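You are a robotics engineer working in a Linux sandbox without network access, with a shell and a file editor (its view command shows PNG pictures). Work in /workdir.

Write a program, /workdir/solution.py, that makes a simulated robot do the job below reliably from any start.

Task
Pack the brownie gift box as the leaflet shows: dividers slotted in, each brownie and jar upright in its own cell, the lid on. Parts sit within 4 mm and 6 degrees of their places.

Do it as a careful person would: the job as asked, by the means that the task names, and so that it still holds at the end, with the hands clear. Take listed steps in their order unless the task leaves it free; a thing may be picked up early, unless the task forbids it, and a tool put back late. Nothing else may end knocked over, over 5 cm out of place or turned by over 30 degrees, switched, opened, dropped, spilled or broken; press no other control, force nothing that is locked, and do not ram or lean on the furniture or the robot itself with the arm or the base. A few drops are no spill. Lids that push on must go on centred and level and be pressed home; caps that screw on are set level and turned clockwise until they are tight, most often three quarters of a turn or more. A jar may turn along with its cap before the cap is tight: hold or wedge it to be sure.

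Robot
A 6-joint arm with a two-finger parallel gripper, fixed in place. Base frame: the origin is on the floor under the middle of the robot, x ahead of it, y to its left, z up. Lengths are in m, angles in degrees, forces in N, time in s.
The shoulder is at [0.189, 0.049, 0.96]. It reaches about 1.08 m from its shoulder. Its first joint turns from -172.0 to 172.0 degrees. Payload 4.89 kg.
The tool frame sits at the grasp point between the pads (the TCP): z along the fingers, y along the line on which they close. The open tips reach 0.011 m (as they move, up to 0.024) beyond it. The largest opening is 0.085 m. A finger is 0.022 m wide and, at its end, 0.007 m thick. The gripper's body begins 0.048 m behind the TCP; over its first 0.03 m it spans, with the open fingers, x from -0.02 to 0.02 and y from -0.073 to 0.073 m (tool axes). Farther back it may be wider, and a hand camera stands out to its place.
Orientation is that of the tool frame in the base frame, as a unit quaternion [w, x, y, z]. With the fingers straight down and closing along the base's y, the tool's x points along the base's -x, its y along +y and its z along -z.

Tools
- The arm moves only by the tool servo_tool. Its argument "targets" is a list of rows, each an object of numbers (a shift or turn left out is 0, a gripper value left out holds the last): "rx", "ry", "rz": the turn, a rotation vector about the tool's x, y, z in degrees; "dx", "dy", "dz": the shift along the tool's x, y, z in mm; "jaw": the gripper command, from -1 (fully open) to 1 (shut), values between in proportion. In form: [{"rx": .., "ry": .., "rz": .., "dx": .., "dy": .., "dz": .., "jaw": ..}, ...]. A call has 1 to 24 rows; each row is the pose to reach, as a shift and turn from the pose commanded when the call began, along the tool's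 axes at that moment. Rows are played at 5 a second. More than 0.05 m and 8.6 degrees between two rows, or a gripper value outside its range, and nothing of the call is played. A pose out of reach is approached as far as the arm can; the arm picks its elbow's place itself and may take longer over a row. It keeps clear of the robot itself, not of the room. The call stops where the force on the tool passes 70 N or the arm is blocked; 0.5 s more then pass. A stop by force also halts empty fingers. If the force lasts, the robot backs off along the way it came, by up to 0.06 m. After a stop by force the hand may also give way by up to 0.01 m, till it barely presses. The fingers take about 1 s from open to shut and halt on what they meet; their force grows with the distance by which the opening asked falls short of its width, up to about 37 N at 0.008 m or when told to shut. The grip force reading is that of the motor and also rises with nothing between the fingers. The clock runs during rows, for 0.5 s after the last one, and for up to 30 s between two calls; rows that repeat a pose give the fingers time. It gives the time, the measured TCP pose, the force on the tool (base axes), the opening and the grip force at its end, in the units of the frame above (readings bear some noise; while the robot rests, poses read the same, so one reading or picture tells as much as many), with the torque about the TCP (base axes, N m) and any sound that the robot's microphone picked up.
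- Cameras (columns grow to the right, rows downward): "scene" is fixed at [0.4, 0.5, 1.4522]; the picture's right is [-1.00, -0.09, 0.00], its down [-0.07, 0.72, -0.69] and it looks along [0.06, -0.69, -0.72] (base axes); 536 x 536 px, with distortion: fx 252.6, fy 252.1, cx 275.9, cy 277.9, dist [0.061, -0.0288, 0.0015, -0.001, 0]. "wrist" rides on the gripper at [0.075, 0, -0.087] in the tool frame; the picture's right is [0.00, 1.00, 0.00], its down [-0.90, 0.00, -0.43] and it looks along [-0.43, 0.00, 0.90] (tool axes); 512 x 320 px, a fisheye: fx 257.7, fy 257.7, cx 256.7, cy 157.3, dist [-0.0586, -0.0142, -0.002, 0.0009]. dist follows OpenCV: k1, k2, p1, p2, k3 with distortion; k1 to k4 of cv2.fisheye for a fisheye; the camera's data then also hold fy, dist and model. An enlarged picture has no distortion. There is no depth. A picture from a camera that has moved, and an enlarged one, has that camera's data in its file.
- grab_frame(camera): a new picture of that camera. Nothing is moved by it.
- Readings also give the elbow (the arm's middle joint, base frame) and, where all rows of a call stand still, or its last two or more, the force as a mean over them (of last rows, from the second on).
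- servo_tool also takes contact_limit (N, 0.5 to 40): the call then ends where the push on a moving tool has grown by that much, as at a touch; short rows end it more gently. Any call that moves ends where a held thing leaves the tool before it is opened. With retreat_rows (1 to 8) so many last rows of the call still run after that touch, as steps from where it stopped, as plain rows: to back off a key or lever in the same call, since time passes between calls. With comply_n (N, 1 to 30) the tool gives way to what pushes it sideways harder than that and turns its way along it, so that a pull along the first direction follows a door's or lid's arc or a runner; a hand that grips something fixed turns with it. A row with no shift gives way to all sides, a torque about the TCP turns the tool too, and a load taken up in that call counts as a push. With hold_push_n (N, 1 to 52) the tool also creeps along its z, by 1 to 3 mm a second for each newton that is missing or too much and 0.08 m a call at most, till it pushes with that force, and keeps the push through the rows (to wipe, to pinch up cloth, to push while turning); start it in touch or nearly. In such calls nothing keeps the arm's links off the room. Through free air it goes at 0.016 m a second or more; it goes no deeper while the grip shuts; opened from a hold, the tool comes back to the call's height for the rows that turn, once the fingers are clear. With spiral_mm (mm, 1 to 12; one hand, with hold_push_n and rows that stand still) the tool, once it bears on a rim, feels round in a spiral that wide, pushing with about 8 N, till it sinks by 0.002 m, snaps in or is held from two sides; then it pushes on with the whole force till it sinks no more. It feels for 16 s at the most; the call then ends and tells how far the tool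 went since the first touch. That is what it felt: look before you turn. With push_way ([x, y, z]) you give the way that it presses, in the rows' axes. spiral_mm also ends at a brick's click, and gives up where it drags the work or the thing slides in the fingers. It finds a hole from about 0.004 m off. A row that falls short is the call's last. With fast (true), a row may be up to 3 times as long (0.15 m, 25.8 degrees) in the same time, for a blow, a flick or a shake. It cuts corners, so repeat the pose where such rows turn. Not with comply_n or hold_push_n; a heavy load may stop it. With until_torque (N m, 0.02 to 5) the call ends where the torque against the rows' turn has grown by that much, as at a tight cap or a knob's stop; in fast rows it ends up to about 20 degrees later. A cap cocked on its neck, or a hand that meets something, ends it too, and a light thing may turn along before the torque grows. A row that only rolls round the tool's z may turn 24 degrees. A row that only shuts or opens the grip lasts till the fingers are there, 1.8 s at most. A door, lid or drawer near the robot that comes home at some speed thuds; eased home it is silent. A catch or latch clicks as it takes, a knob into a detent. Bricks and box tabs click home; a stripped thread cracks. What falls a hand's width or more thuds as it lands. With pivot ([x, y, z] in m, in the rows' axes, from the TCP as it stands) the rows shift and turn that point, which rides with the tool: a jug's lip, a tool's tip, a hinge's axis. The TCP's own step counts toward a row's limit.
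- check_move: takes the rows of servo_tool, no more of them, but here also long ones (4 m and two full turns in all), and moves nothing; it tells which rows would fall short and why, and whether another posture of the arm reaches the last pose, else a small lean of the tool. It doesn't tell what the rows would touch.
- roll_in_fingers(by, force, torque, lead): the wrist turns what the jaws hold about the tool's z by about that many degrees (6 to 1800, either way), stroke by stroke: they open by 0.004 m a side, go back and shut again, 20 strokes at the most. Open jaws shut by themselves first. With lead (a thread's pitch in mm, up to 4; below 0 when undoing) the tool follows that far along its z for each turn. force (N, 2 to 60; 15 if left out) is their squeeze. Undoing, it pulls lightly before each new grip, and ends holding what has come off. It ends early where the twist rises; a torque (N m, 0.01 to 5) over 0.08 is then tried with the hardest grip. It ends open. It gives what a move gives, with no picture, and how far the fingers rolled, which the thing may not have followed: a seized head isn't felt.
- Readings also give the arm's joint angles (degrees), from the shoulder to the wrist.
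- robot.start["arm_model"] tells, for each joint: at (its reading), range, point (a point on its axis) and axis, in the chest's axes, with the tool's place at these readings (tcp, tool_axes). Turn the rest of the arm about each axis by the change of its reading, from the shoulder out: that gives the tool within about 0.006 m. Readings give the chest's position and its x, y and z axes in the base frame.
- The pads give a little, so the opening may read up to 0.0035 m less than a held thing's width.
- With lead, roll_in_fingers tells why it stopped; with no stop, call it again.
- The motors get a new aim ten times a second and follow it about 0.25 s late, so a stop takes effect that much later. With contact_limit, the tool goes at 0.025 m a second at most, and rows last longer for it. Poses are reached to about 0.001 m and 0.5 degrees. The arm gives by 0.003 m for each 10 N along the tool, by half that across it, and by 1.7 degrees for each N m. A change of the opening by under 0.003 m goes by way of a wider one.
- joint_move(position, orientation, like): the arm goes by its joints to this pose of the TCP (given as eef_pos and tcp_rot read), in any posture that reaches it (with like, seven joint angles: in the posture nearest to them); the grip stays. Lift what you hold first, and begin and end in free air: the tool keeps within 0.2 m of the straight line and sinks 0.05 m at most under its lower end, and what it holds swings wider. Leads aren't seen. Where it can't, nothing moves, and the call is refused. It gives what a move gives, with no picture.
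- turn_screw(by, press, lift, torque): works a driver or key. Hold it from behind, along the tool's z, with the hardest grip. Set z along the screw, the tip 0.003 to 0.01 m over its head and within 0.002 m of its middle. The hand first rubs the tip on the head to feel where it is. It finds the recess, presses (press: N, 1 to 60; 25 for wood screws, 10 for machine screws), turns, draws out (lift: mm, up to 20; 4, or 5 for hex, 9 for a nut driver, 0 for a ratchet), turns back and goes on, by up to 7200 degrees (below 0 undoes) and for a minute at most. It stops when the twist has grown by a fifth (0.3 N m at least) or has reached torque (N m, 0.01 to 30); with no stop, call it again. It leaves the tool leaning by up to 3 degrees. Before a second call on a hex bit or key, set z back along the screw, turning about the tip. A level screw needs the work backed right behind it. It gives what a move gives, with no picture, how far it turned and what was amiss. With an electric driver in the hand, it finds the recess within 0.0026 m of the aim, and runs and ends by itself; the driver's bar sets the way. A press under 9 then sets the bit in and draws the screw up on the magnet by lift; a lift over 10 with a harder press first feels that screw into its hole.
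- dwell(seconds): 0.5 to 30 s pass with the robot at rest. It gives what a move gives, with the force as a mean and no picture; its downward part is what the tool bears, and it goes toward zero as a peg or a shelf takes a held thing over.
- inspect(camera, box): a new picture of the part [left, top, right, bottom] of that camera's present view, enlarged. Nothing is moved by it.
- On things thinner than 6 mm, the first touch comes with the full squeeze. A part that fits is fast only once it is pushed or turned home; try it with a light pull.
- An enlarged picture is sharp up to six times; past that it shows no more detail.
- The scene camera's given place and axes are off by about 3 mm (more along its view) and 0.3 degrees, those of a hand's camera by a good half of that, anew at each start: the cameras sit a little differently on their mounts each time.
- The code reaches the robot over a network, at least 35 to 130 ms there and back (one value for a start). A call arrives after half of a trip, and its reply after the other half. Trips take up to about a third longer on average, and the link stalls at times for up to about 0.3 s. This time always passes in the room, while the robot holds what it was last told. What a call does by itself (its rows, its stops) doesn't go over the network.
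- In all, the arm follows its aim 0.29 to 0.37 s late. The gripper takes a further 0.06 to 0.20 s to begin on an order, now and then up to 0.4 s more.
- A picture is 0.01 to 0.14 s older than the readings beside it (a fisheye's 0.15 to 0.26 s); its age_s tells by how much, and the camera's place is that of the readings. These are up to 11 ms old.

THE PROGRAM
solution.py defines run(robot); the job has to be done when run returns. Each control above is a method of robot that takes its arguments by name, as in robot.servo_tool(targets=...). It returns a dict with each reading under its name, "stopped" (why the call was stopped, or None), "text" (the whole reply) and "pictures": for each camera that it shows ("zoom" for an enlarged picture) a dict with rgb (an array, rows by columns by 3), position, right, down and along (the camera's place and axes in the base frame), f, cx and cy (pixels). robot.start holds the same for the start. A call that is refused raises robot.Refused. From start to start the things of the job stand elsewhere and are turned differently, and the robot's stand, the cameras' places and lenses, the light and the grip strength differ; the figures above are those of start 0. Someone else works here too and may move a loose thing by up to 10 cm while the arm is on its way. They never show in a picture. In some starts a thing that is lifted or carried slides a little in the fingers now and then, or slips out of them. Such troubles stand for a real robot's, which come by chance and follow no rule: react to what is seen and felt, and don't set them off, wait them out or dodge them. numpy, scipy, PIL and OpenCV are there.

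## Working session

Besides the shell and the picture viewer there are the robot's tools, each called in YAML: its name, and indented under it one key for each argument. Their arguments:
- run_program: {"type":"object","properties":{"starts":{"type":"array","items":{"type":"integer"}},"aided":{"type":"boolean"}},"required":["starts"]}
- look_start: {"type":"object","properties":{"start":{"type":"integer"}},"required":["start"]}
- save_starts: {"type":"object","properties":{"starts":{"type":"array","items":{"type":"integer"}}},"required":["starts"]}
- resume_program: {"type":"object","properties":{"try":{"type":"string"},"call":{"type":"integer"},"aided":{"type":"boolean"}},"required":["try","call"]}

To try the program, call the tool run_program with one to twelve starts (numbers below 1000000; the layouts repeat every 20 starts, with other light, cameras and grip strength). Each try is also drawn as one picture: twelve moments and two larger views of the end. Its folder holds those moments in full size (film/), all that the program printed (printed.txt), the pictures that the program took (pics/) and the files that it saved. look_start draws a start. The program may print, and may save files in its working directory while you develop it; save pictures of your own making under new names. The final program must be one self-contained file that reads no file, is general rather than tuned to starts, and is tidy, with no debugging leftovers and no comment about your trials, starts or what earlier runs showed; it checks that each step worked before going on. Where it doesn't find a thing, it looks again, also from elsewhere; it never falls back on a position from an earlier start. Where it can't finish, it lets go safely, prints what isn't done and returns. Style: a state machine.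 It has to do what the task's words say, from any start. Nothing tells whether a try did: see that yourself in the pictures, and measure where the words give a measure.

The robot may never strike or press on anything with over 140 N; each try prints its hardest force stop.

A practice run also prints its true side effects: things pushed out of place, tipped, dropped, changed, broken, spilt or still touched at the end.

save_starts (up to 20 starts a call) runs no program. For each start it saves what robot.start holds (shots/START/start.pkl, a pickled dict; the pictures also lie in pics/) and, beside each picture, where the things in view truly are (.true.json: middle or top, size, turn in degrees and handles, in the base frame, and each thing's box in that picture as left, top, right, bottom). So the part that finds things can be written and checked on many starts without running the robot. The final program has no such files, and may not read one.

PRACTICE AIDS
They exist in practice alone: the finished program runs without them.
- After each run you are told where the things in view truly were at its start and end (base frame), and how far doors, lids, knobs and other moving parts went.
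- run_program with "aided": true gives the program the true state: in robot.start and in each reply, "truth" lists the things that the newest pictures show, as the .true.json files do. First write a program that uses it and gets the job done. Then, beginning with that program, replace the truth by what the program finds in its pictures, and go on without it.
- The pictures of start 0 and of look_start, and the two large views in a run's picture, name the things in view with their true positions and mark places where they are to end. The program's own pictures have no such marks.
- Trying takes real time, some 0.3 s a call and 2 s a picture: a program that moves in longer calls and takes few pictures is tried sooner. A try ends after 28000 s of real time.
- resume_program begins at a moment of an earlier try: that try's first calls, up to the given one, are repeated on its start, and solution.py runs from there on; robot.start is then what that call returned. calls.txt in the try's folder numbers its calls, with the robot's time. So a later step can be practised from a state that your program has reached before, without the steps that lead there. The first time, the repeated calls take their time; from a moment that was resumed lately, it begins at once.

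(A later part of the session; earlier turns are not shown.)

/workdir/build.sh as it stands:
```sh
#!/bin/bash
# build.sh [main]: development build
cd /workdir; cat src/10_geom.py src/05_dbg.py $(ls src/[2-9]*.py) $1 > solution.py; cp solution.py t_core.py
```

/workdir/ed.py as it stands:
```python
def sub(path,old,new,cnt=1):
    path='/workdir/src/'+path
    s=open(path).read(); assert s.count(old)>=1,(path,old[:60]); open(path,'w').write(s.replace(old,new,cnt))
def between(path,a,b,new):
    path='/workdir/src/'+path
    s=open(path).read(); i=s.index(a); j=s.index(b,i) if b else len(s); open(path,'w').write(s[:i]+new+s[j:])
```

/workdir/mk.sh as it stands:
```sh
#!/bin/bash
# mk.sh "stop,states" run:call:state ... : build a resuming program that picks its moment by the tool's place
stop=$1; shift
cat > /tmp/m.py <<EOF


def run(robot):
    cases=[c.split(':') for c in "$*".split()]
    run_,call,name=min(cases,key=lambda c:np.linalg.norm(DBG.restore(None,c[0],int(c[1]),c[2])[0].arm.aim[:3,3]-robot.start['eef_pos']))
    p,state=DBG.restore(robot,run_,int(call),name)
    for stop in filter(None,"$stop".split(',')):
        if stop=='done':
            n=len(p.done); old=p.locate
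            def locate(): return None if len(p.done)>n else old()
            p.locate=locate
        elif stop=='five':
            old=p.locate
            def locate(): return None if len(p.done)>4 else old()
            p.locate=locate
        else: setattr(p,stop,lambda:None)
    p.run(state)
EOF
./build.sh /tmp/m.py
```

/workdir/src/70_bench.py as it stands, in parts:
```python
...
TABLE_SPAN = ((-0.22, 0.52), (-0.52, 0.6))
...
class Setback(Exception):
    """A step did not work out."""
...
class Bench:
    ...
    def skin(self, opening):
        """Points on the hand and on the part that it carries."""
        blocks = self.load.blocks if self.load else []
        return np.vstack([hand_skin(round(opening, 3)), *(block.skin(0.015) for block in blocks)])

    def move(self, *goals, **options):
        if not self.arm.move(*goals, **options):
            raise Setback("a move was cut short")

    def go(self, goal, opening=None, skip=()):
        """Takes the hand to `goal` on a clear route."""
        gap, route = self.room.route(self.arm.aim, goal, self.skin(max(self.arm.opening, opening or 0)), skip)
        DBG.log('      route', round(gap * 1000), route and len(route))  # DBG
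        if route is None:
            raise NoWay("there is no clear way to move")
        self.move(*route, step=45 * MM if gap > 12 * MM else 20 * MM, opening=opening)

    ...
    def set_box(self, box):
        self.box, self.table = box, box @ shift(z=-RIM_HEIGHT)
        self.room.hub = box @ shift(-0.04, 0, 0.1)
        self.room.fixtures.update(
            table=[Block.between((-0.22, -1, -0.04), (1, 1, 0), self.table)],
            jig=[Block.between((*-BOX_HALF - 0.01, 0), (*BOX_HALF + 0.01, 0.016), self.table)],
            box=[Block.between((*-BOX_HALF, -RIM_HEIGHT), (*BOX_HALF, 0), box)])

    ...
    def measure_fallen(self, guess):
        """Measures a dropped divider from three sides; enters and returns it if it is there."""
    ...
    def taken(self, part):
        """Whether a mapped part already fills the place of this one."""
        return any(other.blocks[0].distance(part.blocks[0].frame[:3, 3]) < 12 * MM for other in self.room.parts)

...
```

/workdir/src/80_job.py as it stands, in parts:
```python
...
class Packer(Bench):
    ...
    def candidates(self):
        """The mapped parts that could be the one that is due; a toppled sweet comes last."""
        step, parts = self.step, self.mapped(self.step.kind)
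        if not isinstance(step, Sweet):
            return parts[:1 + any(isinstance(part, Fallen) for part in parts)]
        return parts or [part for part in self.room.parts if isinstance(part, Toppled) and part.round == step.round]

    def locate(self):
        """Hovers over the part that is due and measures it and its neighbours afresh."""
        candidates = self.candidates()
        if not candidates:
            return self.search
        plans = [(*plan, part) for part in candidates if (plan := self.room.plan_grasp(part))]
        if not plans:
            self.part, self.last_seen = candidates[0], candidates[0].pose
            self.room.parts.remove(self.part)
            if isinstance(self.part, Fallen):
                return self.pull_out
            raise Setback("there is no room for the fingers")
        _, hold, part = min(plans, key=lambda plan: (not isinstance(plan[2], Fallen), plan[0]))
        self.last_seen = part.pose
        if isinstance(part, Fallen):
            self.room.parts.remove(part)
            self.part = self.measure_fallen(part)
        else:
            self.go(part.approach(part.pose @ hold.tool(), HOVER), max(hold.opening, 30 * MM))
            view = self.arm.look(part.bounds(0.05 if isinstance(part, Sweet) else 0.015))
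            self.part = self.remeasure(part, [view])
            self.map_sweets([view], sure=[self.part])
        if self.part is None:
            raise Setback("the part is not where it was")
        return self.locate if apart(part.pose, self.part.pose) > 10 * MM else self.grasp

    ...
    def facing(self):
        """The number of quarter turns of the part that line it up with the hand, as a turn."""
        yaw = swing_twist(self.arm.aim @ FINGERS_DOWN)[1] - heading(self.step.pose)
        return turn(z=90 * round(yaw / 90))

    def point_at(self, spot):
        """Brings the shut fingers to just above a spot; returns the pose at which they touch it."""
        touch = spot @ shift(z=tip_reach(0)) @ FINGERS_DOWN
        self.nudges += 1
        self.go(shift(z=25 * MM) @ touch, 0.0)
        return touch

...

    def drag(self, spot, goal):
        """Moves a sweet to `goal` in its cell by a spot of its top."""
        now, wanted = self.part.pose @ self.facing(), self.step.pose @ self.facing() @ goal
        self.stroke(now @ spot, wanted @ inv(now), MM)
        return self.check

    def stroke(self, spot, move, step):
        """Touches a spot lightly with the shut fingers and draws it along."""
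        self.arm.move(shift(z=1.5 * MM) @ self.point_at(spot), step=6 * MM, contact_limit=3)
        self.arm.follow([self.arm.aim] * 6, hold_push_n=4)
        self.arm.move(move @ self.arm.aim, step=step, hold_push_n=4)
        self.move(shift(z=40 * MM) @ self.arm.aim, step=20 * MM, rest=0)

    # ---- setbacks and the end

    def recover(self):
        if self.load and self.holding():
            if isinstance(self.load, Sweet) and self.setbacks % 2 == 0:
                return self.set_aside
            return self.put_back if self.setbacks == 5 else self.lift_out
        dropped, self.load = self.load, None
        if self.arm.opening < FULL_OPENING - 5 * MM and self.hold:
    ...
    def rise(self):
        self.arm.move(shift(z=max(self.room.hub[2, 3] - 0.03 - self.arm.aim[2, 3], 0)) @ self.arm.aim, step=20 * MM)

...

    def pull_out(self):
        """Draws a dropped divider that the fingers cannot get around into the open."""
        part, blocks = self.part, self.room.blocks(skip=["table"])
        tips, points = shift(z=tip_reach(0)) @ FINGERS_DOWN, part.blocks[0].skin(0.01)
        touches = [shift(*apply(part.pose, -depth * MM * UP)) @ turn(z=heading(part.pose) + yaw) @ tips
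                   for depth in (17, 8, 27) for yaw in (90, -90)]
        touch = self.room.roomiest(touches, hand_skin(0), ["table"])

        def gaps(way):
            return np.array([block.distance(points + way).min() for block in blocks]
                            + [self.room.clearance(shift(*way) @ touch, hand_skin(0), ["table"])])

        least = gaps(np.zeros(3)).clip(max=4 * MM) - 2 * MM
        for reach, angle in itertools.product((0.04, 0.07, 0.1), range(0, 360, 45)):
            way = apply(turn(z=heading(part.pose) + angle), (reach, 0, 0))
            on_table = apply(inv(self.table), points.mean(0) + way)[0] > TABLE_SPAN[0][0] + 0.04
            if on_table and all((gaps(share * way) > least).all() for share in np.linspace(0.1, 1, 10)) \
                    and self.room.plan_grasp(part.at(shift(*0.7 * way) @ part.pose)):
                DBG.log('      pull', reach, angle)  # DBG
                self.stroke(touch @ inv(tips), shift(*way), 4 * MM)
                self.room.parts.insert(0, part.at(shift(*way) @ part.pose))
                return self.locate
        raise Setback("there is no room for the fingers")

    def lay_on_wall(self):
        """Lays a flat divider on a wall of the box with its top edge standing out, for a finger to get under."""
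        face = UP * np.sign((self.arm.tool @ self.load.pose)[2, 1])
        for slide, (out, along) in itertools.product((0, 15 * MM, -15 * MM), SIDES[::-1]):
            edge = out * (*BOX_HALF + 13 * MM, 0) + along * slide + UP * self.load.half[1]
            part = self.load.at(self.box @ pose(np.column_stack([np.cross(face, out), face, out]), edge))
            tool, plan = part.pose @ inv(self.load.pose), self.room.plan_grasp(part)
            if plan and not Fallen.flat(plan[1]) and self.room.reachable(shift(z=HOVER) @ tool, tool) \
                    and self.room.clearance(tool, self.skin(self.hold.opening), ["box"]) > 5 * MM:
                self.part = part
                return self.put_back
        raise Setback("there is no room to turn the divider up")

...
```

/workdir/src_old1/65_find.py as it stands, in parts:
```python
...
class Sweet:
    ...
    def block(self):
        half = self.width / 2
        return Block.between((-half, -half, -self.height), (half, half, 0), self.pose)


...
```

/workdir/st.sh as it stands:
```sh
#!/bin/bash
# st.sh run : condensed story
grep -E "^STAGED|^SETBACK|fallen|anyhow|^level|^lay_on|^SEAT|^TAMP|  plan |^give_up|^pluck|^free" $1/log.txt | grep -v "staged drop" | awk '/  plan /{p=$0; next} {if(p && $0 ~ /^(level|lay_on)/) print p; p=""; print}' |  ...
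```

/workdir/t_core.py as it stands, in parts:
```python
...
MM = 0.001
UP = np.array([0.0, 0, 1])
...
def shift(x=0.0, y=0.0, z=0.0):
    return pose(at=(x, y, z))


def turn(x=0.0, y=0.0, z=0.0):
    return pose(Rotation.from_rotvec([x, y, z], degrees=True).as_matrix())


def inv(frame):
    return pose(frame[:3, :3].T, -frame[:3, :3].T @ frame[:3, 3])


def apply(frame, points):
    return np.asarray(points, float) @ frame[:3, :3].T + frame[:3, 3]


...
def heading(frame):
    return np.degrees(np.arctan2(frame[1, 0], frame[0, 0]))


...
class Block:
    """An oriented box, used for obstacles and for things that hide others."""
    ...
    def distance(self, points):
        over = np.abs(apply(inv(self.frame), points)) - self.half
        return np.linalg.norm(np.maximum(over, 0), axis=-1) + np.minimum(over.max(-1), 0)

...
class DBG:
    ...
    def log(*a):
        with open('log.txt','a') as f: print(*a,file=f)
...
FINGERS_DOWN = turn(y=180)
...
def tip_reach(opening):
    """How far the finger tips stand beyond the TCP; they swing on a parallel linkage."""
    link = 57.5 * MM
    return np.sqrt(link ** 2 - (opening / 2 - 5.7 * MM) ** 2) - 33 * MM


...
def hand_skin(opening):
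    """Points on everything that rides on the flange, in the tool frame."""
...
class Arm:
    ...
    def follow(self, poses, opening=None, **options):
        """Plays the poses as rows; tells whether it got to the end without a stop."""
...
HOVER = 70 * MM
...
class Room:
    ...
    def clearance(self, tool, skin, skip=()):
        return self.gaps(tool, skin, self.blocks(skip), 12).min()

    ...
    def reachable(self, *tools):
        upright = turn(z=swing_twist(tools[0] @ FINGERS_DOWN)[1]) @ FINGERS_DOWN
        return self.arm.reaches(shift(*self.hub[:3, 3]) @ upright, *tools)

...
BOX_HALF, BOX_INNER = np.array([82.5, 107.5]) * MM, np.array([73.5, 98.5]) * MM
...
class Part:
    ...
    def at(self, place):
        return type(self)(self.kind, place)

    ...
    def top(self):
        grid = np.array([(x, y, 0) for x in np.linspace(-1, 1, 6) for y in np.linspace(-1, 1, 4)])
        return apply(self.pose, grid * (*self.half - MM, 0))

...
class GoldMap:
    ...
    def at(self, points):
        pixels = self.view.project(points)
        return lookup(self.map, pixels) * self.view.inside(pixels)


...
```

View /workdir/v/a.png

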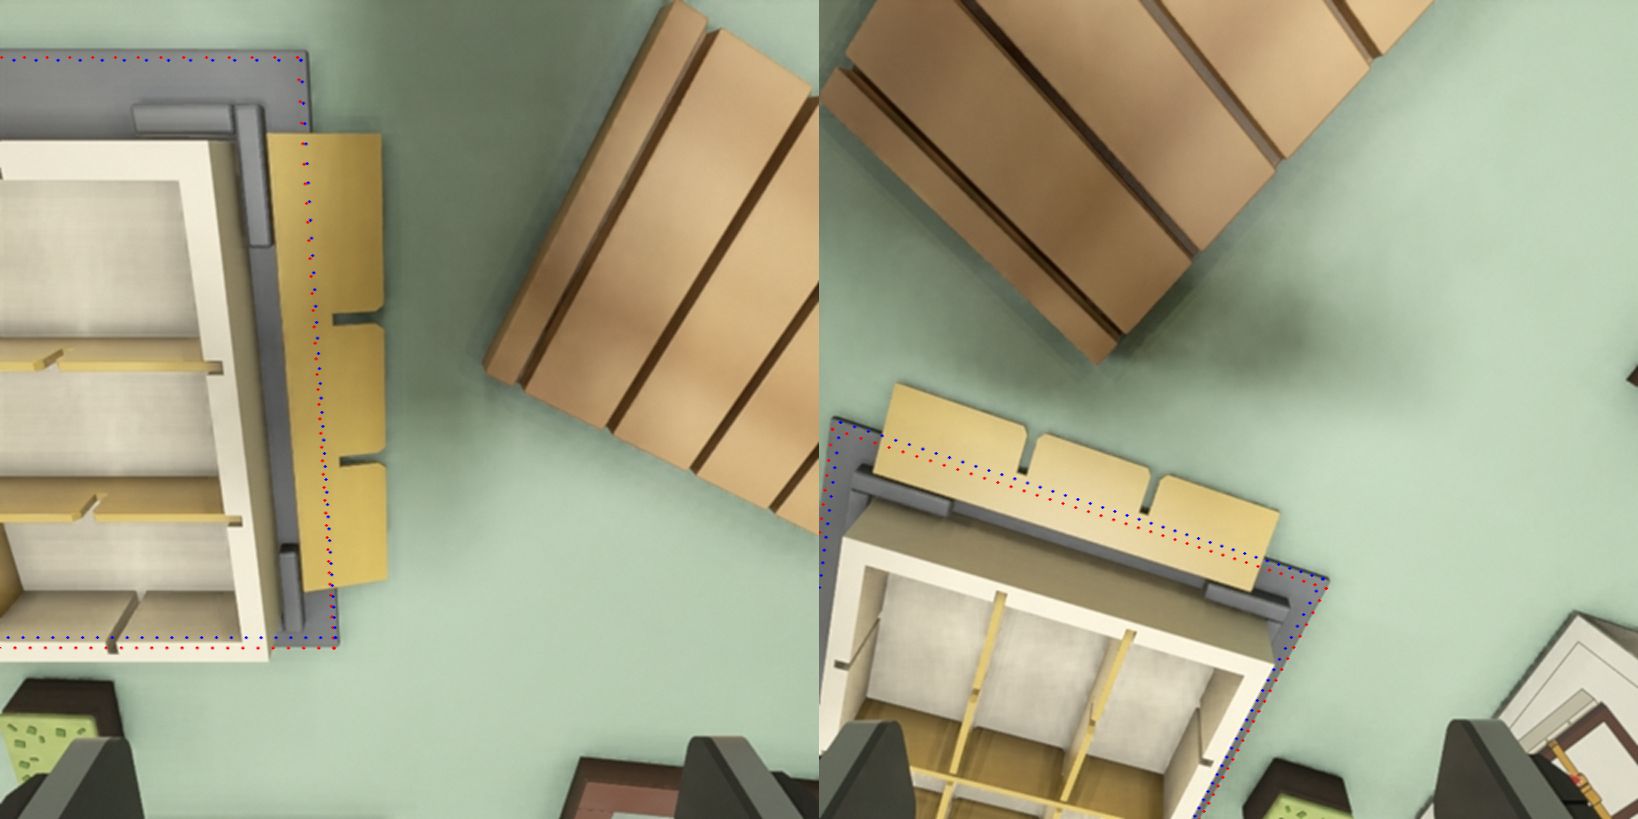

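```bash
cd /workdir; python - <<'E'
from ed import *
sub('70_bench.py','''            jig=[Block.between((*-BOX_HALF - 0.01, 0), (*BOX_HALF + 0.01, 0.016), self.table)],''','''            jig=[Block.between((*-BOX_HALF - margin, 0), (*BOX_HALF + margin, height), self.table)
                 for margin, height in ((10 * MM, 16 * MM), (22 * MM, 5 * MM))],''')
between('80_job.py','    def pull_out(self):','    def lay_on_wall(self):','''    def push_out(self):
        """Pushes a dropped divider that the fingers get no hold of into the open, by one of its ends."""
        part, blocks = self.part, self.room.blocks(skip=["table"])
        points, pushes = part.blocks[0].skin(0.01), []
        least = [min(block.distance(points).min(), 10 * MM) - 3 * MM for block in blocks]
        for end, depth, yaw in itertools.product((1, -1), (17, 7, 28), (90, -90, 0, 180)):
            step = apply(turn(z=heading(part.pose)), (-end * 10 * MM, 0, 0))
            spot = apply(part.pose, (end * part.half[0], 0, -depth * MM)) - 1.7 * step
            tool = shift(*spot + (tip_reach(0) - 4 * MM) * UP) @ turn(z=heading(part.pose) + yaw) @ FINGERS_DOWN
            free = [self.room.clearance(shift(*way) @ tool, hand_skin(0), ["table"]) > MM
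                    and np.greater([block.distance(points + way).min() for block in blocks], least).all()
                    and apply(inv(self.table), points.mean(0) + way)[0] > TABLE_SPAN[0][0] + 0.04
                    for way in np.outer(range(11), step)]
            pushes.append((sum(itertools.takewhile(bool, free)) - 1, tool, step))
        count, tool, step = max(pushes, key=lambda push: push[0] * self.room.reachable(push[1]))
        DBG.log('      push', count, step, [push[0] for push in pushes])  # DBG
        if count < 4:
            raise Setback("there is no room for the fingers")
        self.go(shift(z=HOVER) @ tool, 0.0)
        if not self.arm.move(tool, step=5 * MM, contact_limit=3):
            self.arm.move(shift(z=MM) @ self.arm.aim)
        self.arm.move(shift(*count * step) @ self.arm.aim, step=5 * MM, contact_limit=6)
        pushed = (self.arm.tool - tool)[:3, 3] * (1, 1, 0) - 0.8 * step
        self.rise()
        self.room.misses, self.setbacks = [], self.setbacks + 1
        self.measure_fallen(part.at(shift(*pushed) @ part.pose))
        return self.locate

''')
between('80_job.py','''    def drag(self, spot, goal):''','    # ---- setbacks and the end','''    def drag(self, spot, goal):
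        """Moves a sweet to `goal` in its cell with a light touch of the shut fingers on a spot of its top."""
        now, wanted = self.part.pose @ self.facing(), self.step.pose @ self.facing() @ goal
        self.arm.move(shift(z=1.5 * MM) @ self.point_at(now @ spot), step=6 * MM, contact_limit=3)
        self.arm.follow([self.arm.aim] * 6, hold_push_n=4)
        self.arm.move(wanted @ inv(now) @ self.arm.aim, step=MM, hold_push_n=4)
        self.move(shift(z=40 * MM) @ self.arm.aim, step=20 * MM, rest=0)
        return self.check

''')
sub('80_job.py','''        if not plans:
            self.part, self.last_seen = candidates[0], candidates[0].pose
            self.room.parts.remove(self.part)
            if isinstance(self.part, Fallen):
                return self.pull_out
''','''        if not plans or isinstance(candidates[0], Fallen) and len(self.room.misses) > 2:
            self.part, self.last_seen = candidates[0], candidates[0].pose
            self.room.parts.remove(self.part)
            if isinstance(self.part, Fallen):
                return self.push_out
''')
E
./mk.sh five 030_start68:452:locate 030_start47:415:locate; awk '/^locate short #392/,/^locate short #425/' runs/030_start47/log.txt | grep -v "route\|view" | cut -c1-130 | head -50
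```

```text
locate short #392
      plan short 0 None
      plan short 4.1 (0.0, 0.0, 0.0, 0.0, 0.0, 0.016, 0.003, 0.018, 0.0, 0.0)
    t572.8 n16 [440.1 106.  858.3] err[-1.  -0.5  2.3] F[-0.17, 0.3, -0.26] T[-0.01, 0.0, 0.05] w30.1 g0.0    
      remeasure short 0.97 1.0 [0.8 1.6 0. ] [ 0.  -0.   0.5] z 0.0047 lean 0.0
grasp short #396
      plan short 4.1 (0.0, 0.0, 0.0, 0.0, 0.0, 0.016, 0.003, 0.018, 0.0, 0.0)
    t575.4 n6 [442.7 108.  810.6] err[ 0.7 -0.  -0.4] F[-0.01, -0.23, -0.24] T[0.03, -0.02, 0.02] w16.1 g0.0    
    t577.5 n3 [440.7 106.5 785.9] err[-1.3 -1.5 -0.1] F[0.11, 0.15, 0.01] T[0.02, 0.03, 0.03] w16.1 g0.0 {'contact_limit': 6}   
    t579.3 n3 [440.7 106.5 785.9] err[-0.9 -1.1 -0.1] F[0.12, -0.02, 0.06] T[0.0, 0.0, -0.05] w2.8 g37.4    
    t581.2 n6 [444.  108.3 855.9] err[ 2.4  0.7 -0.1] F[0.1, -0.1, -0.7] T[0.01, 0.01, 0.0] w2.8 g37.7    
carry short #402
    t583.8 n9 [532.6 -77.4 852.9] err[-0.2 -0.9  1. ] F[0.18, -0.4, 0.08] T[0.01, 0.0, -0.03] w2.8 g38.1    
align short #404
      held 0.88 0.98 [ 0.5  0.3 -0. ] [-0.   0.   0.5]
      track 1.0 [-0.  0.  0.] [-0. -0. -0.]
insert short #405
    t585.9 n6 [508.  -88.2 848.5] err[ 0.5  1.2 -0.5] F[-0.05, 0.0, -0.28] T[0.01, 0.02, 0.06] w2.8 g37.4    
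    t588.1 n8 [508.1 -88.3 832. ] err[0.6 1.1 1. ] F[-0.07, 0.02, 0.26] T[0.03, -0.01, 0.0] w2.8 g37.4 {'contact_limit': 5}   
    t590.8 n10 [507.1 -89.1 820.7] err[-0.4  0.3 -0.3] F[0.01, 0.27, -0.15] T[0.0, 0.0, -0.01] w2.8 g37.7 {'contact_limit': 5}   
    t593.4 n12 [508.5 -90.1 788.7] err[ 1.  -0.7  4.4] F[-0.3, 0.4, 0.9] T[0.0, -0.03, -0.02] w2.8 g38.0 {'contact_limit': 12}  st
      insert True [ 1.  -0.7 -0.3] [-0.2  0.3 -0. ] -0.3 [-0.3  0.4  0.9]
release short #409
    t594.8 n3 [509.1 -89.5 788.7] err[0.6 0.6 0. ] F[0.08, -0.13, 0.11] T[0.0, -0.01, -0.01] w12.9 g0.1    
    t595.7 n1 [509.9 -90.4 828.5] err[ 1.4 -0.3 -0.2] F[0.1, -0.5, -0.1] T[0.01, -0.03, -0.01] w12.9 g0.0    
check short #411
    t598.0 n7 [523.5 -88.1 941.1] err[-0.1  0.9 -0.1] F[-0.11, 0.1, 0.26] T[-0.02, -0.02, 0.02] w84.9 g0.1    
      track 1.0 [ 0.9 -0.9 -0. ] [-0.  0.  0.]
SEAT 598 shor 0.9 0.6 0.1 0 
locate short #415
      plan short 0 None
      plan short 1.8 (0.0, 0.0, 0.0, 0.0, 0.0, 0.016, 0.003, 0.018, 0.0, 0.0)
    t601.0 n9 [440.3  71.3 856.3] err[0.2 0.8 0.3] F[-0.09, 0.52, -0.18] T[0.01, 0.01, -0.03] w29.7 g0.1    
      remeasure short 0.99 0.98 [ 0.8  0.  -0. ] [0.  0.  0.5] z 0.0047 lean 0.0
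SETBACK 601.0 locate short the part is not where it was None [-68. 162. 117.]
recover short #419
    t602.8 n3 [440.4  71.3 856.3] err[0.2 0.4 0.1] F[0.05, 0.1, -0.08] T[0.01, -0.01, 0.01] w29.7 g0.1    
    t604.1 n3 [440.4  71.3 856.3] err[0.2 0.4 0.1] F[-0.06, -0.07, 0.06] T[0.0, 0.0, 0.02] w29.7 g0.1    
search short #421
    t606.2 n6 [419.6  70.9 942.8] err[-1.6  0.5 -0.1] F[0.03, 0.19, 0.4] T[0.01, 0.0, 0.01] w85.2 g0.0    
      rack 0.94 [447.5 120.3 779.7] [0.  0.  6.4]
locate short #425
```

resume_program:
  try: "030_start68"
  call: 452
  aided: true

```text
start 68: the program ran to its end; ended at 791 s after 143 calls; force stops 0; side effects: none; picture: runs/037_start68/film.png
truly, at the start (base frame, m): long gold divider middle [0.66, 0.21, 0.762], turned -25.0 degrees; long gold divider middle [0.645, 0.178, 0.762], turned -25.0 degrees; short gold divider middle [0.63, 0.145, 0.762], turned -25.0 degrees; short gold divider middle [0.615, 0.113, 0.762], turned -25.0 degrees; short gold divider middle [0.599, 0.08, 0.762], turned -25.0 degrees; toffee sauce jar middle [0.519, -0.519, 0.76], turned 1.0 degrees; toffee sauce jar middle [0.825, -0.531, 0.762], turned 71.0 degrees; toffee brownie middle [0.722, -0.355, 0.761], turned 177.0 degrees; toffee brownie middle [0.536, -0.22, 0.757], turned 7.0 degrees; toffee brownie middle [0.722, -0.453, 0.761], turned 48.0 degrees; toffee brownie middle [0.513, -0.3, 0.758], turned 26.0 degrees; pistachio brownie middle [0.804, -0.135, 0.755], turned -92.0 degrees; pistachio brownie middle [0.645, -0.568, 0.755], turned -105.0 degrees; raspberry brownie middle [0.82, -0.25, 0.755], turned 39.0 degrees; raspberry brownie middle [0.825, -0.362, 0.761], turned 85.0 degrees; blondie middle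 [0.753, -0.554, 0.758], turned 136.0 degrees
truly, at the end (base frame, m): long gold divider middle [0.636, -0.141, 0.765], turned -90.0 degrees; long gold divider middle [0.686, -0.141, 0.765], turned -90.0 degrees; short gold divider middle [0.661, -0.091, 0.765], turned 0.0 degrees; short gold divider middle [0.661, -0.14, 0.765], turned 0.0 degrees; short gold divider middle [0.661, -0.191, 0.765], turned -180.0 degrees; toffee sauce jar middle [0.519, -0.519, 0.76], turned 1.0 degrees; toffee sauce jar middle [0.825, -0.531, 0.762], turned 71.0 degrees; toffee brownie middle [0.722, -0.355, 0.761], turned 177.0 degrees; toffee brownie middle [0.536, -0.22, 0.757], turned 7.0 degrees; toffee brownie middle [0.722, -0.453, 0.761], turned 48.0 degrees; toffee brownie middle [0.513, -0.3, 0.758], turned 26.0 degrees; pistachio brownie middle [0.804, -0.135, 0.755], turned -92.0 degrees; pistachio brownie middle [0.645, -0.568, 0.755], turned -105.0 degrees; raspberry brownie middle [0.82, -0.25, 0.755], turned 39.0 degrees; raspberry brownie middle [0.825, -0.362, 0.761], turned 85.0 degrees; blondie middle [0.753, -0.554, 0.758], turned 136.0 degrees
```

```bash
cd /workdir; ./st.sh runs/037* | head -30; grep -A14 "^push_out" runs/037*/log.txt | cut -c1-150 | head -30
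```

```text
 anyhow [1, 2, 3] 0.63 0.74 0.98 [608.1 -7.4 741.4] [89.4 -1.2 -2. ] lean 89
 anyhow [4, 5, 6] 0.75 0.49 0.99 [608.1 -7.2 745.2] [82.7 -1.2 -2. ] lean 83
SETBACK 689.1 grasp short the fingers did not close on the part None [-104. 154. 27.]
 anyhow [8, 9, 10] 0.8 0.46 0.96 [608.1 -7.7 744.9] [82.8 -1.1 -2. ] lean 83
 plan short 9.9 (16.333, 0.0, 0.0, 0.0, -82.806, 0.045, 0.035, 0.013, 0.07, 0.018)
lay_on_wall short #545
 anyhow [11, 12, 13] 0.77 0.85 0.88 [ 662.2 -260.9 786.2] [91. 0.2 0.3] lean 91
 plan short 5.8 (4.5, 0.0, 0.0, 0.0, -45.0, 0.03, 0.003, 0.02, 0.0, 0.015)
level short #575
SEAT 791 shor 0.9 -0.1 0.2 0 
push_out short #452
      push 10 [-0.00999999 -0.00001217  0.        ] [np.int64(10), np.int64(10), np.int64(10), -1, -1, -1, -1, -1, np.int64(10), np.int64(10), np.int6
      route 20 1
    t638.9 n24 [712.2 -56.  875.7] err[0.3 0.1 0.4] F[0.3, -0.8, 0.1] T[0.0, 0.0, 0.0] w0.0 g31.1    
    t642.8 n16 [748.7  -7.6 838.2] err[ 0.   0.6 -0.1] F[-0.08, 0.15, 0.13] T[-0.01, 0.0, 0.01] w0.0 g30.5    
    t647.0 n18 [749.5  -8.6 768.9] err[ 0.8 -0.4  0.6] F[-0.33, -0.23, -0.29] T[0.0, 0.02, -0.03] w0.0 g31.5 {'contact_limit': 3}   
    t651.5 n24 [671.7  -8.  769.4] err[22.8  0.4  0.9] F[-0.1, -0.7, 0.5] T[0.0, 0.02, -0.02] w0.0 g30.7 {'contact_limit': 6}  stopped in row 20: the 
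    t654.0 n9 [671.   -8.5 854.8] err[-0.7 -0.5 -0.4] F[0.09, -0.37, -0.25] T[0.03, 0.04, 0.02] w0.0 g31.4    
      route 20 1
    t656.4 n7 [579.3 -26.4 942.5] err[ 1.  -0.9  0.1] F[-0.56, -0.13, 0.26] T[0.01, 0.0, -0.01] w85.3 g0.0    
    view 1 push_out
      route 20 1
    t660.0 n14 [565.6  -7.  942.3] err[-0.2  0.7 -0.1] F[-0.36, 0.05, -0.22] T[-0.01, -0.02, 0.01] w85.3 g0.1    
    view 2 push_out
      route 20 1
```

```bash
cd /workdir; python - <<'E'
from ed import *
sub('70_bench.py','''        """Whether a mapped part already fills the place of this one."""
        return any(other.blocks[0].distance(part.blocks[0].frame[:3, 3]) < 12 * MM for other in self.room.parts)''','''        """Whether a mapped part already fills the place of this one; a fallen divider may lean on it."""
        return any(other.blocks[0].distance(part.blocks[0].frame[:3, 3]) < 12 * MM
                   for other in self.room.parts if not isinstance(other, Fallen))''')
E
./mk.sh five 030_start68:452:locate 030_start47:415:locate; grep -A10 "^grasp" runs/037*/log.txt | grep -v route | cut -c1-170 | head -20
```

```text
grasp short #507
      plan short 5.5 (15.75, 0.0, 0.0, 0.0, -82.655, 0.045, 0.035, 0.013, 0.053, 0.018)
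    t681.7 n14 [557.4  11.8 841.4] err[ 0.4 -0.2  0.3] F[0.24, 0.09, 0.23] T[-0.02, 0.02, 0.01] w45.0 g0.2    
    t683.6 n6 [555.7  11.8 795.4] err[-0.9 -0.2 -0.7] F[0.13, 0.09, -0.11] T[-0.03, 0.03, 0.01] w45.0 g0.0    
    t685.7 n3 [556.2  11.8 769.6] err[-0.2 -0.2 -1.5] F[-0.09, -0.03, -0.1] T[0.03, 0.0, 0.02] w45.0 g0.1 {'contact_limit': 6}   
    t687.4 n11 [556.5  12.9 766.1] err[0.2 0.9 8.2] F[0.6, -0.2, 0.0] T[-0.04, 0.01, -0.02] w45.0 g0.5 {'contact_limit': 3}  stopped in row 6: the force on the tool chang
    t689.1 n3 [556.5  12.9 766.5] err[0.  0.  0.4] F[-0.28, -0.12, 1.32] T[-0.02, -0.02, -0.01] w31.4 g0.1    
SETBACK 689.1 grasp short the fingers did not close on the part None [-104.  154.   27.]
recover short #515
--
grasp short #535
      plan short 9.9 (16.333, 0.0, 0.0, 0.0, -82.806, 0.045, 0.035, 0.013, 0.07, 0.018)
    t711.6 n14 [539.7  11.9 840.9] err[ 0.2 -0.2 -0.1] F[-0.36, -0.17, 0.13] T[0.0, -0.01, -0.01] w45.5 g0.0    
    t713.0 n3 [539.5  12.  795.4] err[ 0.4 -0.1 -0.6] F[0.61, -0.45, -0.57] T[-0.02, 0.0, 0.02] w45.5 g0.1    
    t715.0 n3 [539.3  11.9 771.2] err[ 0.3 -0.2  0.2] F[0.0, -0.17, -0.07] T[0.03, 0.02, 0.02] w45.5 g0.1 {'contact_limit': 6}   
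    t717.2 n11 [538.7  12.9 762.1] err[-0.2  0.8  4.3] F[-0.5, 0.3, 0.8] T[0.0, 0.02, 0.01] w45.5 g0.0 {'contact_limit': 3}  stopped in row 8: the force on the tool chang
    t718.9 n3 [538.6  12.9 763.4] err[-0.1  0.   1.3] F[0.19, 1.19, 2.74] T[0.0, -0.01, 0.04] w35.0 g18.8    
    t720.5 n5 [538.   13.  831.8] err[-0.7  0.1 -0.3] F[0.1, 0.7, 0.4] T[-0.04, 0.01, 0.03] w35.0 g19.0    
carry short #545
--
```

resume_program:
  try: "030_start47"
  call: 415
  aided: true

```text
start 47: the program ran to its end; ended at 779 s after 164 calls; force stops 0; side effects: none; picture: runs/038_start47/film.png
truly, at the start (base frame, m): long gold divider middle [0.446, 0.215, 0.762], turned -2.0 degrees; long gold divider middle [0.444, 0.179, 0.762], turned -2.0 degrees; short gold divider middle [0.443, 0.143, 0.762], turned -2.0 degrees; short gold divider middle [0.442, 0.107, 0.762], turned -2.0 degrees; short gold divider middle [0.44, 0.071, 0.762], turned -2.0 degrees; toffee sauce jar middle [0.345, -0.179, 0.757], turned -33.0 degrees; toffee sauce jar middle [0.567, -0.243, 0.762], turned -67.0 degrees; toffee brownie middle [0.532, -0.503, 0.755], turned 18.0 degrees; toffee brownie middle [0.349, -0.497, 0.755], turned -169.0 degrees; toffee brownie middle [0.344, -0.256, 0.755], turned 13.0 degrees; toffee brownie middle [0.498, -0.395, 0.761], turned 143.0 degrees; pistachio brownie middle [0.505, -0.258, 0.761], turned 80.0 degrees; pistachio brownie middle [0.654, -0.522, 0.755], turned 70.0 degrees; raspberry brownie middle [0.648, -0.441, 0.761], turned 61.0 degrees; raspberry brownie middle [0.456, -0.471, 0.761], turned 28.0 degrees; blondie middle [0.368, -0.341, 0.759], turned 61.0 degrees
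truly, at the end (base frame, m): long gold divider middle [0.486, -0.091, 0.765], turned -90.0 degrees; long gold divider middle [0.536, -0.091, 0.765], turned -90.0 degrees; short gold divider middle [0.511, -0.041, 0.765], turned 0.0 degrees; short gold divider middle [0.51, -0.091, 0.765], turned 0.0 degrees; short gold divider middle [0.51, -0.141, 0.765], turned 0.0 degrees; toffee sauce jar middle [0.345, -0.179, 0.757], turned -33.0 degrees; toffee sauce jar middle [0.567, -0.243, 0.762], turned -67.0 degrees; toffee brownie middle [0.532, -0.503, 0.755], turned 18.0 degrees; toffee brownie middle [0.349, -0.497, 0.755], turned -169.0 degrees; toffee brownie middle [0.344, -0.256, 0.755], turned 13.0 degrees; toffee brownie middle [0.498, -0.395, 0.761], turned 143.0 degrees; pistachio brownie middle [0.505, -0.258, 0.761], turned 80.0 degrees; pistachio brownie middle [0.654, -0.522, 0.755], turned 70.0 degrees; raspberry brownie middle [0.648, -0.441, 0.761], turned 61.0 degrees; raspberry brownie middle [0.456, -0.471, 0.761], turned 28.0 degrees; blondie middle [0.368, -0.341, 0.759], turned 61.0 degrees
```

```bash
cd /workdir; ./st.sh runs/038* | head -30; grep -A8 "^push_out" runs/038*/log.txt | cut -c1-150 | head -30
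```

```text
SEAT 626 shor 0.9 0.1 -0.3 0 
 anyhow [4, 5, 6] 0.89 0.98 1.0 [368.6 27.7 744.1] [108.4 -1.2 2.5] lean 108
 anyhow [7, 8, 9] 0.88 0.97 1.0 [368.6 28. 744.4] [108.4 -1.1 2.5] lean 108
SETBACK 676.1 grasp short a move was cut short stopped in row 1: the force on [-134. 137. 40.]
 anyhow [11, 12, 13] 0.87 0.97 1.0 [368.6 28. 743.8] [108.7 -1.3 2.6] lean 109
 plan short 4.3 (12.583, 0.0, -20.0, 0.0, -108.662, 0.045, 0.033, 0.024, 0.018, 0.018)
lay_on_wall short #528
 anyhow [14, 15, 16] 0.84 0.9 0.91 [ 509.7 -209.2 787.3] [89.5 0.6 0.5] lean 89
 plan short 6.5 (5.2, 0.0, 0.0, 0.0, -52.0, 0.032, 0.003, 0.02, 0.0, 0.015)
level short #559
SEAT 779 shor 1.0 0.8 -0.5 0 
push_out short #438
      push 10 [-0.00998066 -0.0006217   0.        ] [np.int64(5), np.int64(5), np.int64(10), -1, np.int64(5), np.int64(5), np.int64(3), -1, np.int64(5
      route 20 1
    t630.8 n8 [560.3  52.5 845.7] err[2.5 0.1 0.6] F[0.32, 0.25, -0.3] T[-0.03, 0.0, 0.02] w0.0 g34.3    
    t635.2 n19 [556.9  53.1 773.7] err[-0.9  0.7 -1.4] F[-0.01, -0.09, -0.01] T[0.0, 0.0, 0.01] w0.0 g35.6 {'contact_limit': 3}   
    t640.7 n24 [458.7  46.5 774.1] err[ 1.   0.1 -0.5] F[0.88, -0.11, 3.13] T[0.02, -0.04, -0.01] w0.0 g34.4 {'contact_limit': 6}   
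    t643.2 n9 [457.4  46.3 855.3] err[-0.3 -0.1 -0.4] F[-0.02, 0.34, -0.03] T[0.02, -0.01, -0.01] w0.0 g34.4    
      route 20 1
    t646.6 n13 [365.4  24.3 941.5] err[-0.1  0.6 -1.4] F[-0.1, 0.01, 0.06] T[0.01, 0.02, -0.01] w85.0 g0.0    
```

```bash
cd /workdir; ./build.sh main_drop.py
```

```text
(no output)
```

run_program:
  starts: [90,12,41,76,84]
  aided: true

```text
start 90: the program ran to its end; ended at 940 s after 822 calls; force stops 0; side effects: none; picture: runs/039_start90/film.png
truly, at the start (base frame, m): long gold divider middle [0.502, 0.288, 0.762], turned -14.0 degrees; long gold divider middle [0.493, 0.254, 0.762], turned -14.0 degrees; short gold divider middle [0.484, 0.219, 0.762], turned -14.0 degrees; short gold divider middle [0.475, 0.184, 0.762], turned -14.0 degrees; short gold divider middle [0.466, 0.149, 0.762], turned -14.0 degrees; toffee sauce jar middle [0.423, -0.075, 0.757], turned -71.0 degrees; toffee sauce jar middle [0.401, -0.237, 0.757], turned 17.0 degrees; toffee brownie middle [0.53, -0.348, 0.761], turned -173.0 degrees; toffee brownie middle [0.719, -0.408, 0.761], turned 174.0 degrees; toffee brownie middle [0.401, -0.349, 0.755], turned 79.0 degrees; toffee brownie middle [0.477, -0.453, 0.758], turned 146.0 degrees; pistachio brownie middle [0.565, -0.194, 0.761], turned 37.0 degrees; pistachio brownie middle [0.432, -0.15, 0.757], turned -151.0 degrees; raspberry brownie middle [0.601, -0.364, 0.761], turned 4.0 degrees; raspberry brownie middle [0.495, -0.25, 0.761], turned 74.0 degrees; blondie middle [0.624, -0.457, 0.755], turned 101.0 degrees
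truly, at the end (base frame, m): long gold divider middle [0.536, -0.04, 0.765], turned 90.0 degrees; long gold divider middle [0.459, -0.064, 0.763], turned -90.0 degrees; short gold divider middle [0.484, 0.219, 0.762], turned -14.0 degrees; short gold divider middle [0.475, 0.184, 0.762], turned -14.0 degrees; short gold divider middle [0.467, 0.149, 0.762], turned -14.0 degrees; toffee sauce jar middle [0.42, -0.075, 0.757], turned -70.0 degrees; toffee sauce jar middle [0.401, -0.237, 0.757], turned 17.0 degrees; toffee brownie middle [0.719, -0.408, 0.761], turned 174.0 degrees; toffee brownie middle [0.477, -0.453, 0.758], turned 146.0 degrees; pistachio brownie middle [0.565, -0.194, 0.761], turned 37.0 degrees; pistachio brownie middle [0.432, -0.15, 0.757], turned -151.0 degrees; raspberry brownie middle [0.601, -0.364, 0.761], turned 4.0 degrees; raspberry brownie middle [0.495, -0.25, 0.761], turned 74.0 degrees; blondie middle [0.624, -0.457, 0.755], turned 101.0 degrees; blondie middle [0.724, -0.095, 0.755], turned -36.0 degrees; brown box lid middle [0.759, 0.253, 0.759], turned -18.0 degrees
Not done: long divider, short divider, short divider, short divider, jar, jar, toffee brownie, toffee brownie, toffee brownie, toffee brownie, pistachio brownie, pistachio brownie, raspberry brownie, raspberry brownie, blondie, blondie, lid

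start 12: the program ran to its end; ended at 1650 s after 1187 calls; force stops 0; side effects: none; picture: runs/039_start12/film.png
truly, at the start (base frame, m): long gold divider middle [0.464, 0.275, 0.762], turned 7.0 degrees; long gold divider middle [0.468, 0.24, 0.762], turned 7.0 degrees; short gold divider middle [0.473, 0.204, 0.762], turned 7.0 degrees; short gold divider middle [0.477, 0.168, 0.762], turned 7.0 degrees; short gold divider middle [0.481, 0.132, 0.762], turned 7.0 degrees; toffee sauce jar middle [0.494, -0.363, 0.763], turned 1.0 degrees; toffee sauce jar middle [0.356, -0.007, 0.757], turned -62.0 degrees; toffee brownie middle [0.358, -0.473, 0.755], turned 100.0 degrees; toffee brownie middle [0.637, -0.248, 0.761], turned 65.0 degrees; toffee brownie middle [0.724, -0.453, 0.755], turned -54.0 degrees; toffee brownie middle [0.493, -0.299, 0.761], turned 77.0 degrees; pistachio brownie middle [0.673, 0.011, 0.755], turned -119.0 degrees; pistachio brownie middle [0.539, -0.192, 0.761], turned -24.0 degrees; raspberry brownie middle [0.336, -0.214, 0.755], turned -120.0 degrees; raspberry brownie middle [0.63, -0.46, 0.755], turned 85.0 degrees; blondie middle [0.673, -0.066, 0.755], turned -126.0 degrees
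truly, at the end (base frame, m): long gold divider middle [0.486, -0.041, 0.765], turned -90.0 degrees; long gold divider middle [0.536, -0.041, 0.765], turned -90.0 degrees; short gold divider middle [0.574, 0.1, 0.746], turned 1.0 degrees; short gold divider middle [0.512, -0.041, 0.765], turned 0.0 degrees; short gold divider middle [0.58, 0.104, 0.753], turned 2.0 degrees; toffee sauce jar middle [0.494, -0.363, 0.763], turned 1.0 degrees; toffee sauce jar middle [0.356, -0.007, 0.757], turned -62.0 degrees; toffee brownie middle [0.358, -0.473, 0.755], turned 100.0 degrees; toffee brownie middle [0.637, -0.248, 0.761], turned 65.0 degrees; toffee brownie middle [0.493, -0.299, 0.761], turned 77.0 degrees; pistachio brownie middle [0.673, 0.011, 0.755], turned -119.0 degrees; pistachio brownie middle [0.539, -0.192, 0.761], turned -24.0 degrees; raspberry brownie middle [0.336, -0.214, 0.755], turned -120.0 degrees; blondie middle [0.673, -0.066, 0.755], turned -126.0 degrees; blondie middle [0.404, -0.303, 0.761], turned 103.0 degrees; brown box lid middle [0.714, 0.251, 0.759], turned -67.0 degrees
Not done: short divider, short divider, jar, jar, toffee brownie, toffee brownie, toffee brownie, toffee brownie, pistachio brownie, pistachio brownie, raspberry brownie, raspberry brownie, blondie, blondie, lid

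start 41: the program ran to its end; ended at 1950 s after 1511 calls; force stops 0; side effects: none; picture: runs/039_start41/film.png
truly, at the start (base frame, m): long gold divider middle [0.682, 0.172, 0.762], turned -5.0 degrees; long gold divider middle [0.679, 0.136, 0.762], turned -5.0 degrees; short gold divider middle [0.676, 0.101, 0.762], turned -5.0 degrees; short gold divider middle [0.673, 0.065, 0.762], turned -5.0 degrees; short gold divider middle [0.669, 0.029, 0.762], turned -5.0 degrees; toffee sauce jar middle [0.694, -0.498, 0.763], turned 4.0 degrees; toffee sauce jar middle [0.572, -0.303, 0.76], turned 134.0 degrees; toffee brownie middle [0.731, -0.337, 0.761], turned 180.0 degrees; toffee brownie middle [0.536, -0.473, 0.755], turned 115.0 degrees; toffee brownie middle [0.55, -0.033, 0.755], turned 139.0 degrees; toffee brownie middle [0.772, -0.569, 0.755], turned -94.0 degrees; pistachio brownie middle [0.659, -0.294, 0.76], turned -104.0 degrees; pistachio brownie middle [0.854, -0.378, 0.761], turned -39.0 degrees; raspberry brownie middle [0.716, -0.425, 0.761], turned 84.0 degrees; raspberry brownie middle [0.952, -0.54, 0.755], turned 85.0 degrees; blondie middle [0.847, -0.048, 0.755], turned -143.0 degrees
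truly, at the end (base frame, m): long gold divider middle [0.686, -0.139, 0.765], turned 90.0 degrees; long gold divider middle [0.736, -0.138, 0.765], turned -90.0 degrees; short gold divider middle [0.711, -0.139, 0.765], turned 0.0 degrees; short gold divider middle [0.678, -0.025, 0.764], turned -1.0 degrees; short gold divider middle [0.662, 0.026, 0.763], turned -26.0 degrees; toffee sauce jar middle [0.694, -0.498, 0.763], turned 4.0 degrees; toffee sauce jar middle [0.572, -0.303, 0.76], turned 134.0 degrees; toffee brownie middle [0.731, -0.337, 0.761], turned 180.0 degrees; toffee brownie middle [0.536, -0.473, 0.755], turned 115.0 degrees; toffee brownie middle [0.55, -0.033, 0.755], turned 139.0 degrees; toffee brownie middle [0.772, -0.569, 0.755], turned -94.0 degrees; pistachio brownie middle [0.659, -0.294, 0.76], turned -104.0 degrees; pistachio brownie middle [0.854, -0.378, 0.761], turned -39.0 degrees; raspberry brownie middle [0.716, -0.425, 0.761], turned 84.0 degrees; raspberry brownie middle [0.952, -0.54, 0.755], turned 85.0 degrees; blondie middle [0.847, -0.048, 0.755], turned -143.0 degrees
Not done: short divider, short divider, jar, jar, toffee brownie, toffee brownie, toffee brownie, toffee brownie, pistachio brownie, pistachio brownie, raspberry brownie, raspberry brownie, blondie, blondie, lid

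start 76: the program ran to its end; ended at 1108 s after 785 calls; force stops 0; side effects: none; picture: runs/039_start76/film.png
truly, at the start (base frame, m): long gold divider middle [0.625, 0.198, 0.762], turned 8.0 degrees; long gold divider middle [0.631, 0.162, 0.762], turned 8.0 degrees; short gold divider middle [0.636, 0.126, 0.762], turned 8.0 degrees; short gold divider middle [0.641, 0.091, 0.762], turned 8.0 degrees; short gold divider middle [0.646, 0.055, 0.762], turned 8.0 degrees; toffee sauce jar middle [0.884, -0.544, 0.757], turned 166.0 degrees; toffee sauce jar middle [0.491, -0.062, 0.757], turned -75.0 degrees; toffee brownie middle [0.598, -0.429, 0.761], turned -53.0 degrees; toffee brownie middle [0.729, -0.36, 0.761], turned -158.0 degrees; toffee brownie middle [0.504, -0.154, 0.755], turned -178.0 degrees; toffee brownie middle [0.653, -0.301, 0.761], turned 46.0 degrees; pistachio brownie middle [0.508, -0.225, 0.755], turned 116.0 degrees; pistachio brownie middle [0.786, -0.56, 0.755], turned 94.0 degrees; raspberry brownie middle [0.796, -0.357, 0.761], turned -172.0 degrees; raspberry brownie middle [0.792, -0.451, 0.761], turned -149.0 degrees; blondie middle [0.811, -0.251, 0.755], turned 81.0 degrees
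truly, at the end (base frame, m): long gold divider middle [0.636, -0.142, 0.765], turned -90.0 degrees; long gold divider middle [0.686, -0.141, 0.765], turned -90.0 degrees; short gold divider middle [0.661, -0.192, 0.765], turned 0.0 degrees; short gold divider middle [0.66, -0.141, 0.765], turned 0.0 degrees; short gold divider middle [0.661, -0.091, 0.765], turned -180.0 degrees; toffee sauce jar middle [0.884, -0.544, 0.757], turned 166.0 degrees; toffee sauce jar middle [0.491, -0.062, 0.757], turned -75.0 degrees; toffee brownie middle [0.598, -0.429, 0.761], turned -53.0 degrees; toffee brownie middle [0.729, -0.36, 0.761], turned -158.0 degrees; toffee brownie middle [0.504, -0.154, 0.755], turned -178.0 degrees; toffee brownie middle [0.653, -0.301, 0.761], turned 46.0 degrees; pistachio brownie middle [0.508, -0.225, 0.755], turned 116.0 degrees; pistachio brownie middle [0.786, -0.56, 0.755], turned 94.0 degrees; raspberry brownie middle [0.796, -0.357, 0.761], turned -172.0 degrees; raspberry brownie middle [0.792, -0.451, 0.761], turned -149.0 degrees; blondie middle [0.811, -0.251, 0.755], turned 81.0 degrees
The box is packed and its lid is on.

start 84: the program ran to its end; ended at 1168 s after 1050 calls; force stops 0; side effects: none; picture: runs/039_start84/film.png
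truly, at the start (base frame, m): long gold divider middle [0.666, 0.308, 0.762], turned -19.0 degrees; long gold divider middle [0.654, 0.274, 0.762], turned -19.0 degrees; short gold divider middle [0.642, 0.24, 0.762], turned -19.0 degrees; short gold divider middle [0.631, 0.206, 0.762], turned -19.0 degrees; short gold divider middle [0.619, 0.172, 0.762], turned -19.0 degrees; toffee sauce jar middle [0.761, -0.434, 0.761], turned 105.0 degrees; toffee sauce jar middle [0.506, -0.164, 0.757], turned -80.0 degrees; toffee brownie middle [0.481, -0.295, 0.755], turned -51.0 degrees; toffee brownie middle [0.666, -0.252, 0.761], turned 180.0 degrees; toffee brownie middle [0.603, -0.322, 0.761], turned -108.0 degrees; toffee brownie middle [0.505, -0.418, 0.755], turned 46.0 degrees; pistachio brownie middle [0.811, -0.354, 0.761], turned -7.0 degrees; pistachio brownie middle [0.917, -0.43, 0.755], turned 79.0 degrees; raspberry brownie middle [0.718, -0.332, 0.761], turned 28.0 degrees; raspberry brownie middle [0.632, -0.457, 0.755], turned -117.0 degrees; blondie middle [0.821, 0.046, 0.755], turned -23.0 degrees
truly, at the end (base frame, m): long gold divider middle [0.636, -0.04, 0.765], turned -90.0 degrees; long gold divider middle [0.686, -0.041, 0.765], turned -90.0 degrees; short gold divider middle [0.661, -0.041, 0.765], turned 180.0 degrees; short gold divider middle [0.639, 0.11, 0.744], turned -12.0 degrees; short gold divider middle [0.623, 0.168, 0.762], turned -18.0 degrees; toffee sauce jar middle [0.761, -0.434, 0.761], turned 105.0 degrees; toffee sauce jar middle [0.506, -0.164, 0.757], turned -80.0 degrees; toffee brownie middle [0.481, -0.295, 0.755], turned -51.0 degrees; toffee brownie middle [0.666, -0.252, 0.761], turned 180.0 degrees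; toffee brownie middle [0.603, -0.322, 0.761], turned -108.0 degrees; toffee brownie middle [0.505, -0.418, 0.755], turned 46.0 degrees; pistachio brownie middle [0.811, -0.354, 0.761], turned -7.0 degrees; pistachio brownie middle [0.917, -0.43, 0.755], turned 79.0 degrees; raspberry brownie middle [0.718, -0.332, 0.761], turned 28.0 degrees; raspberry brownie middle [0.632, -0.457, 0.755], turned -117.0 degrees; blondie middle [0.821, 0.046, 0.755], turned -23.0 degrees
Not done: short divider, short divider, jar, jar, toffee brownie, toffee brownie, toffee brownie, toffee brownie, pistachio brownie, pistachio brownie, raspberry brownie, raspberry brownie, blondie, blondie, lid
```

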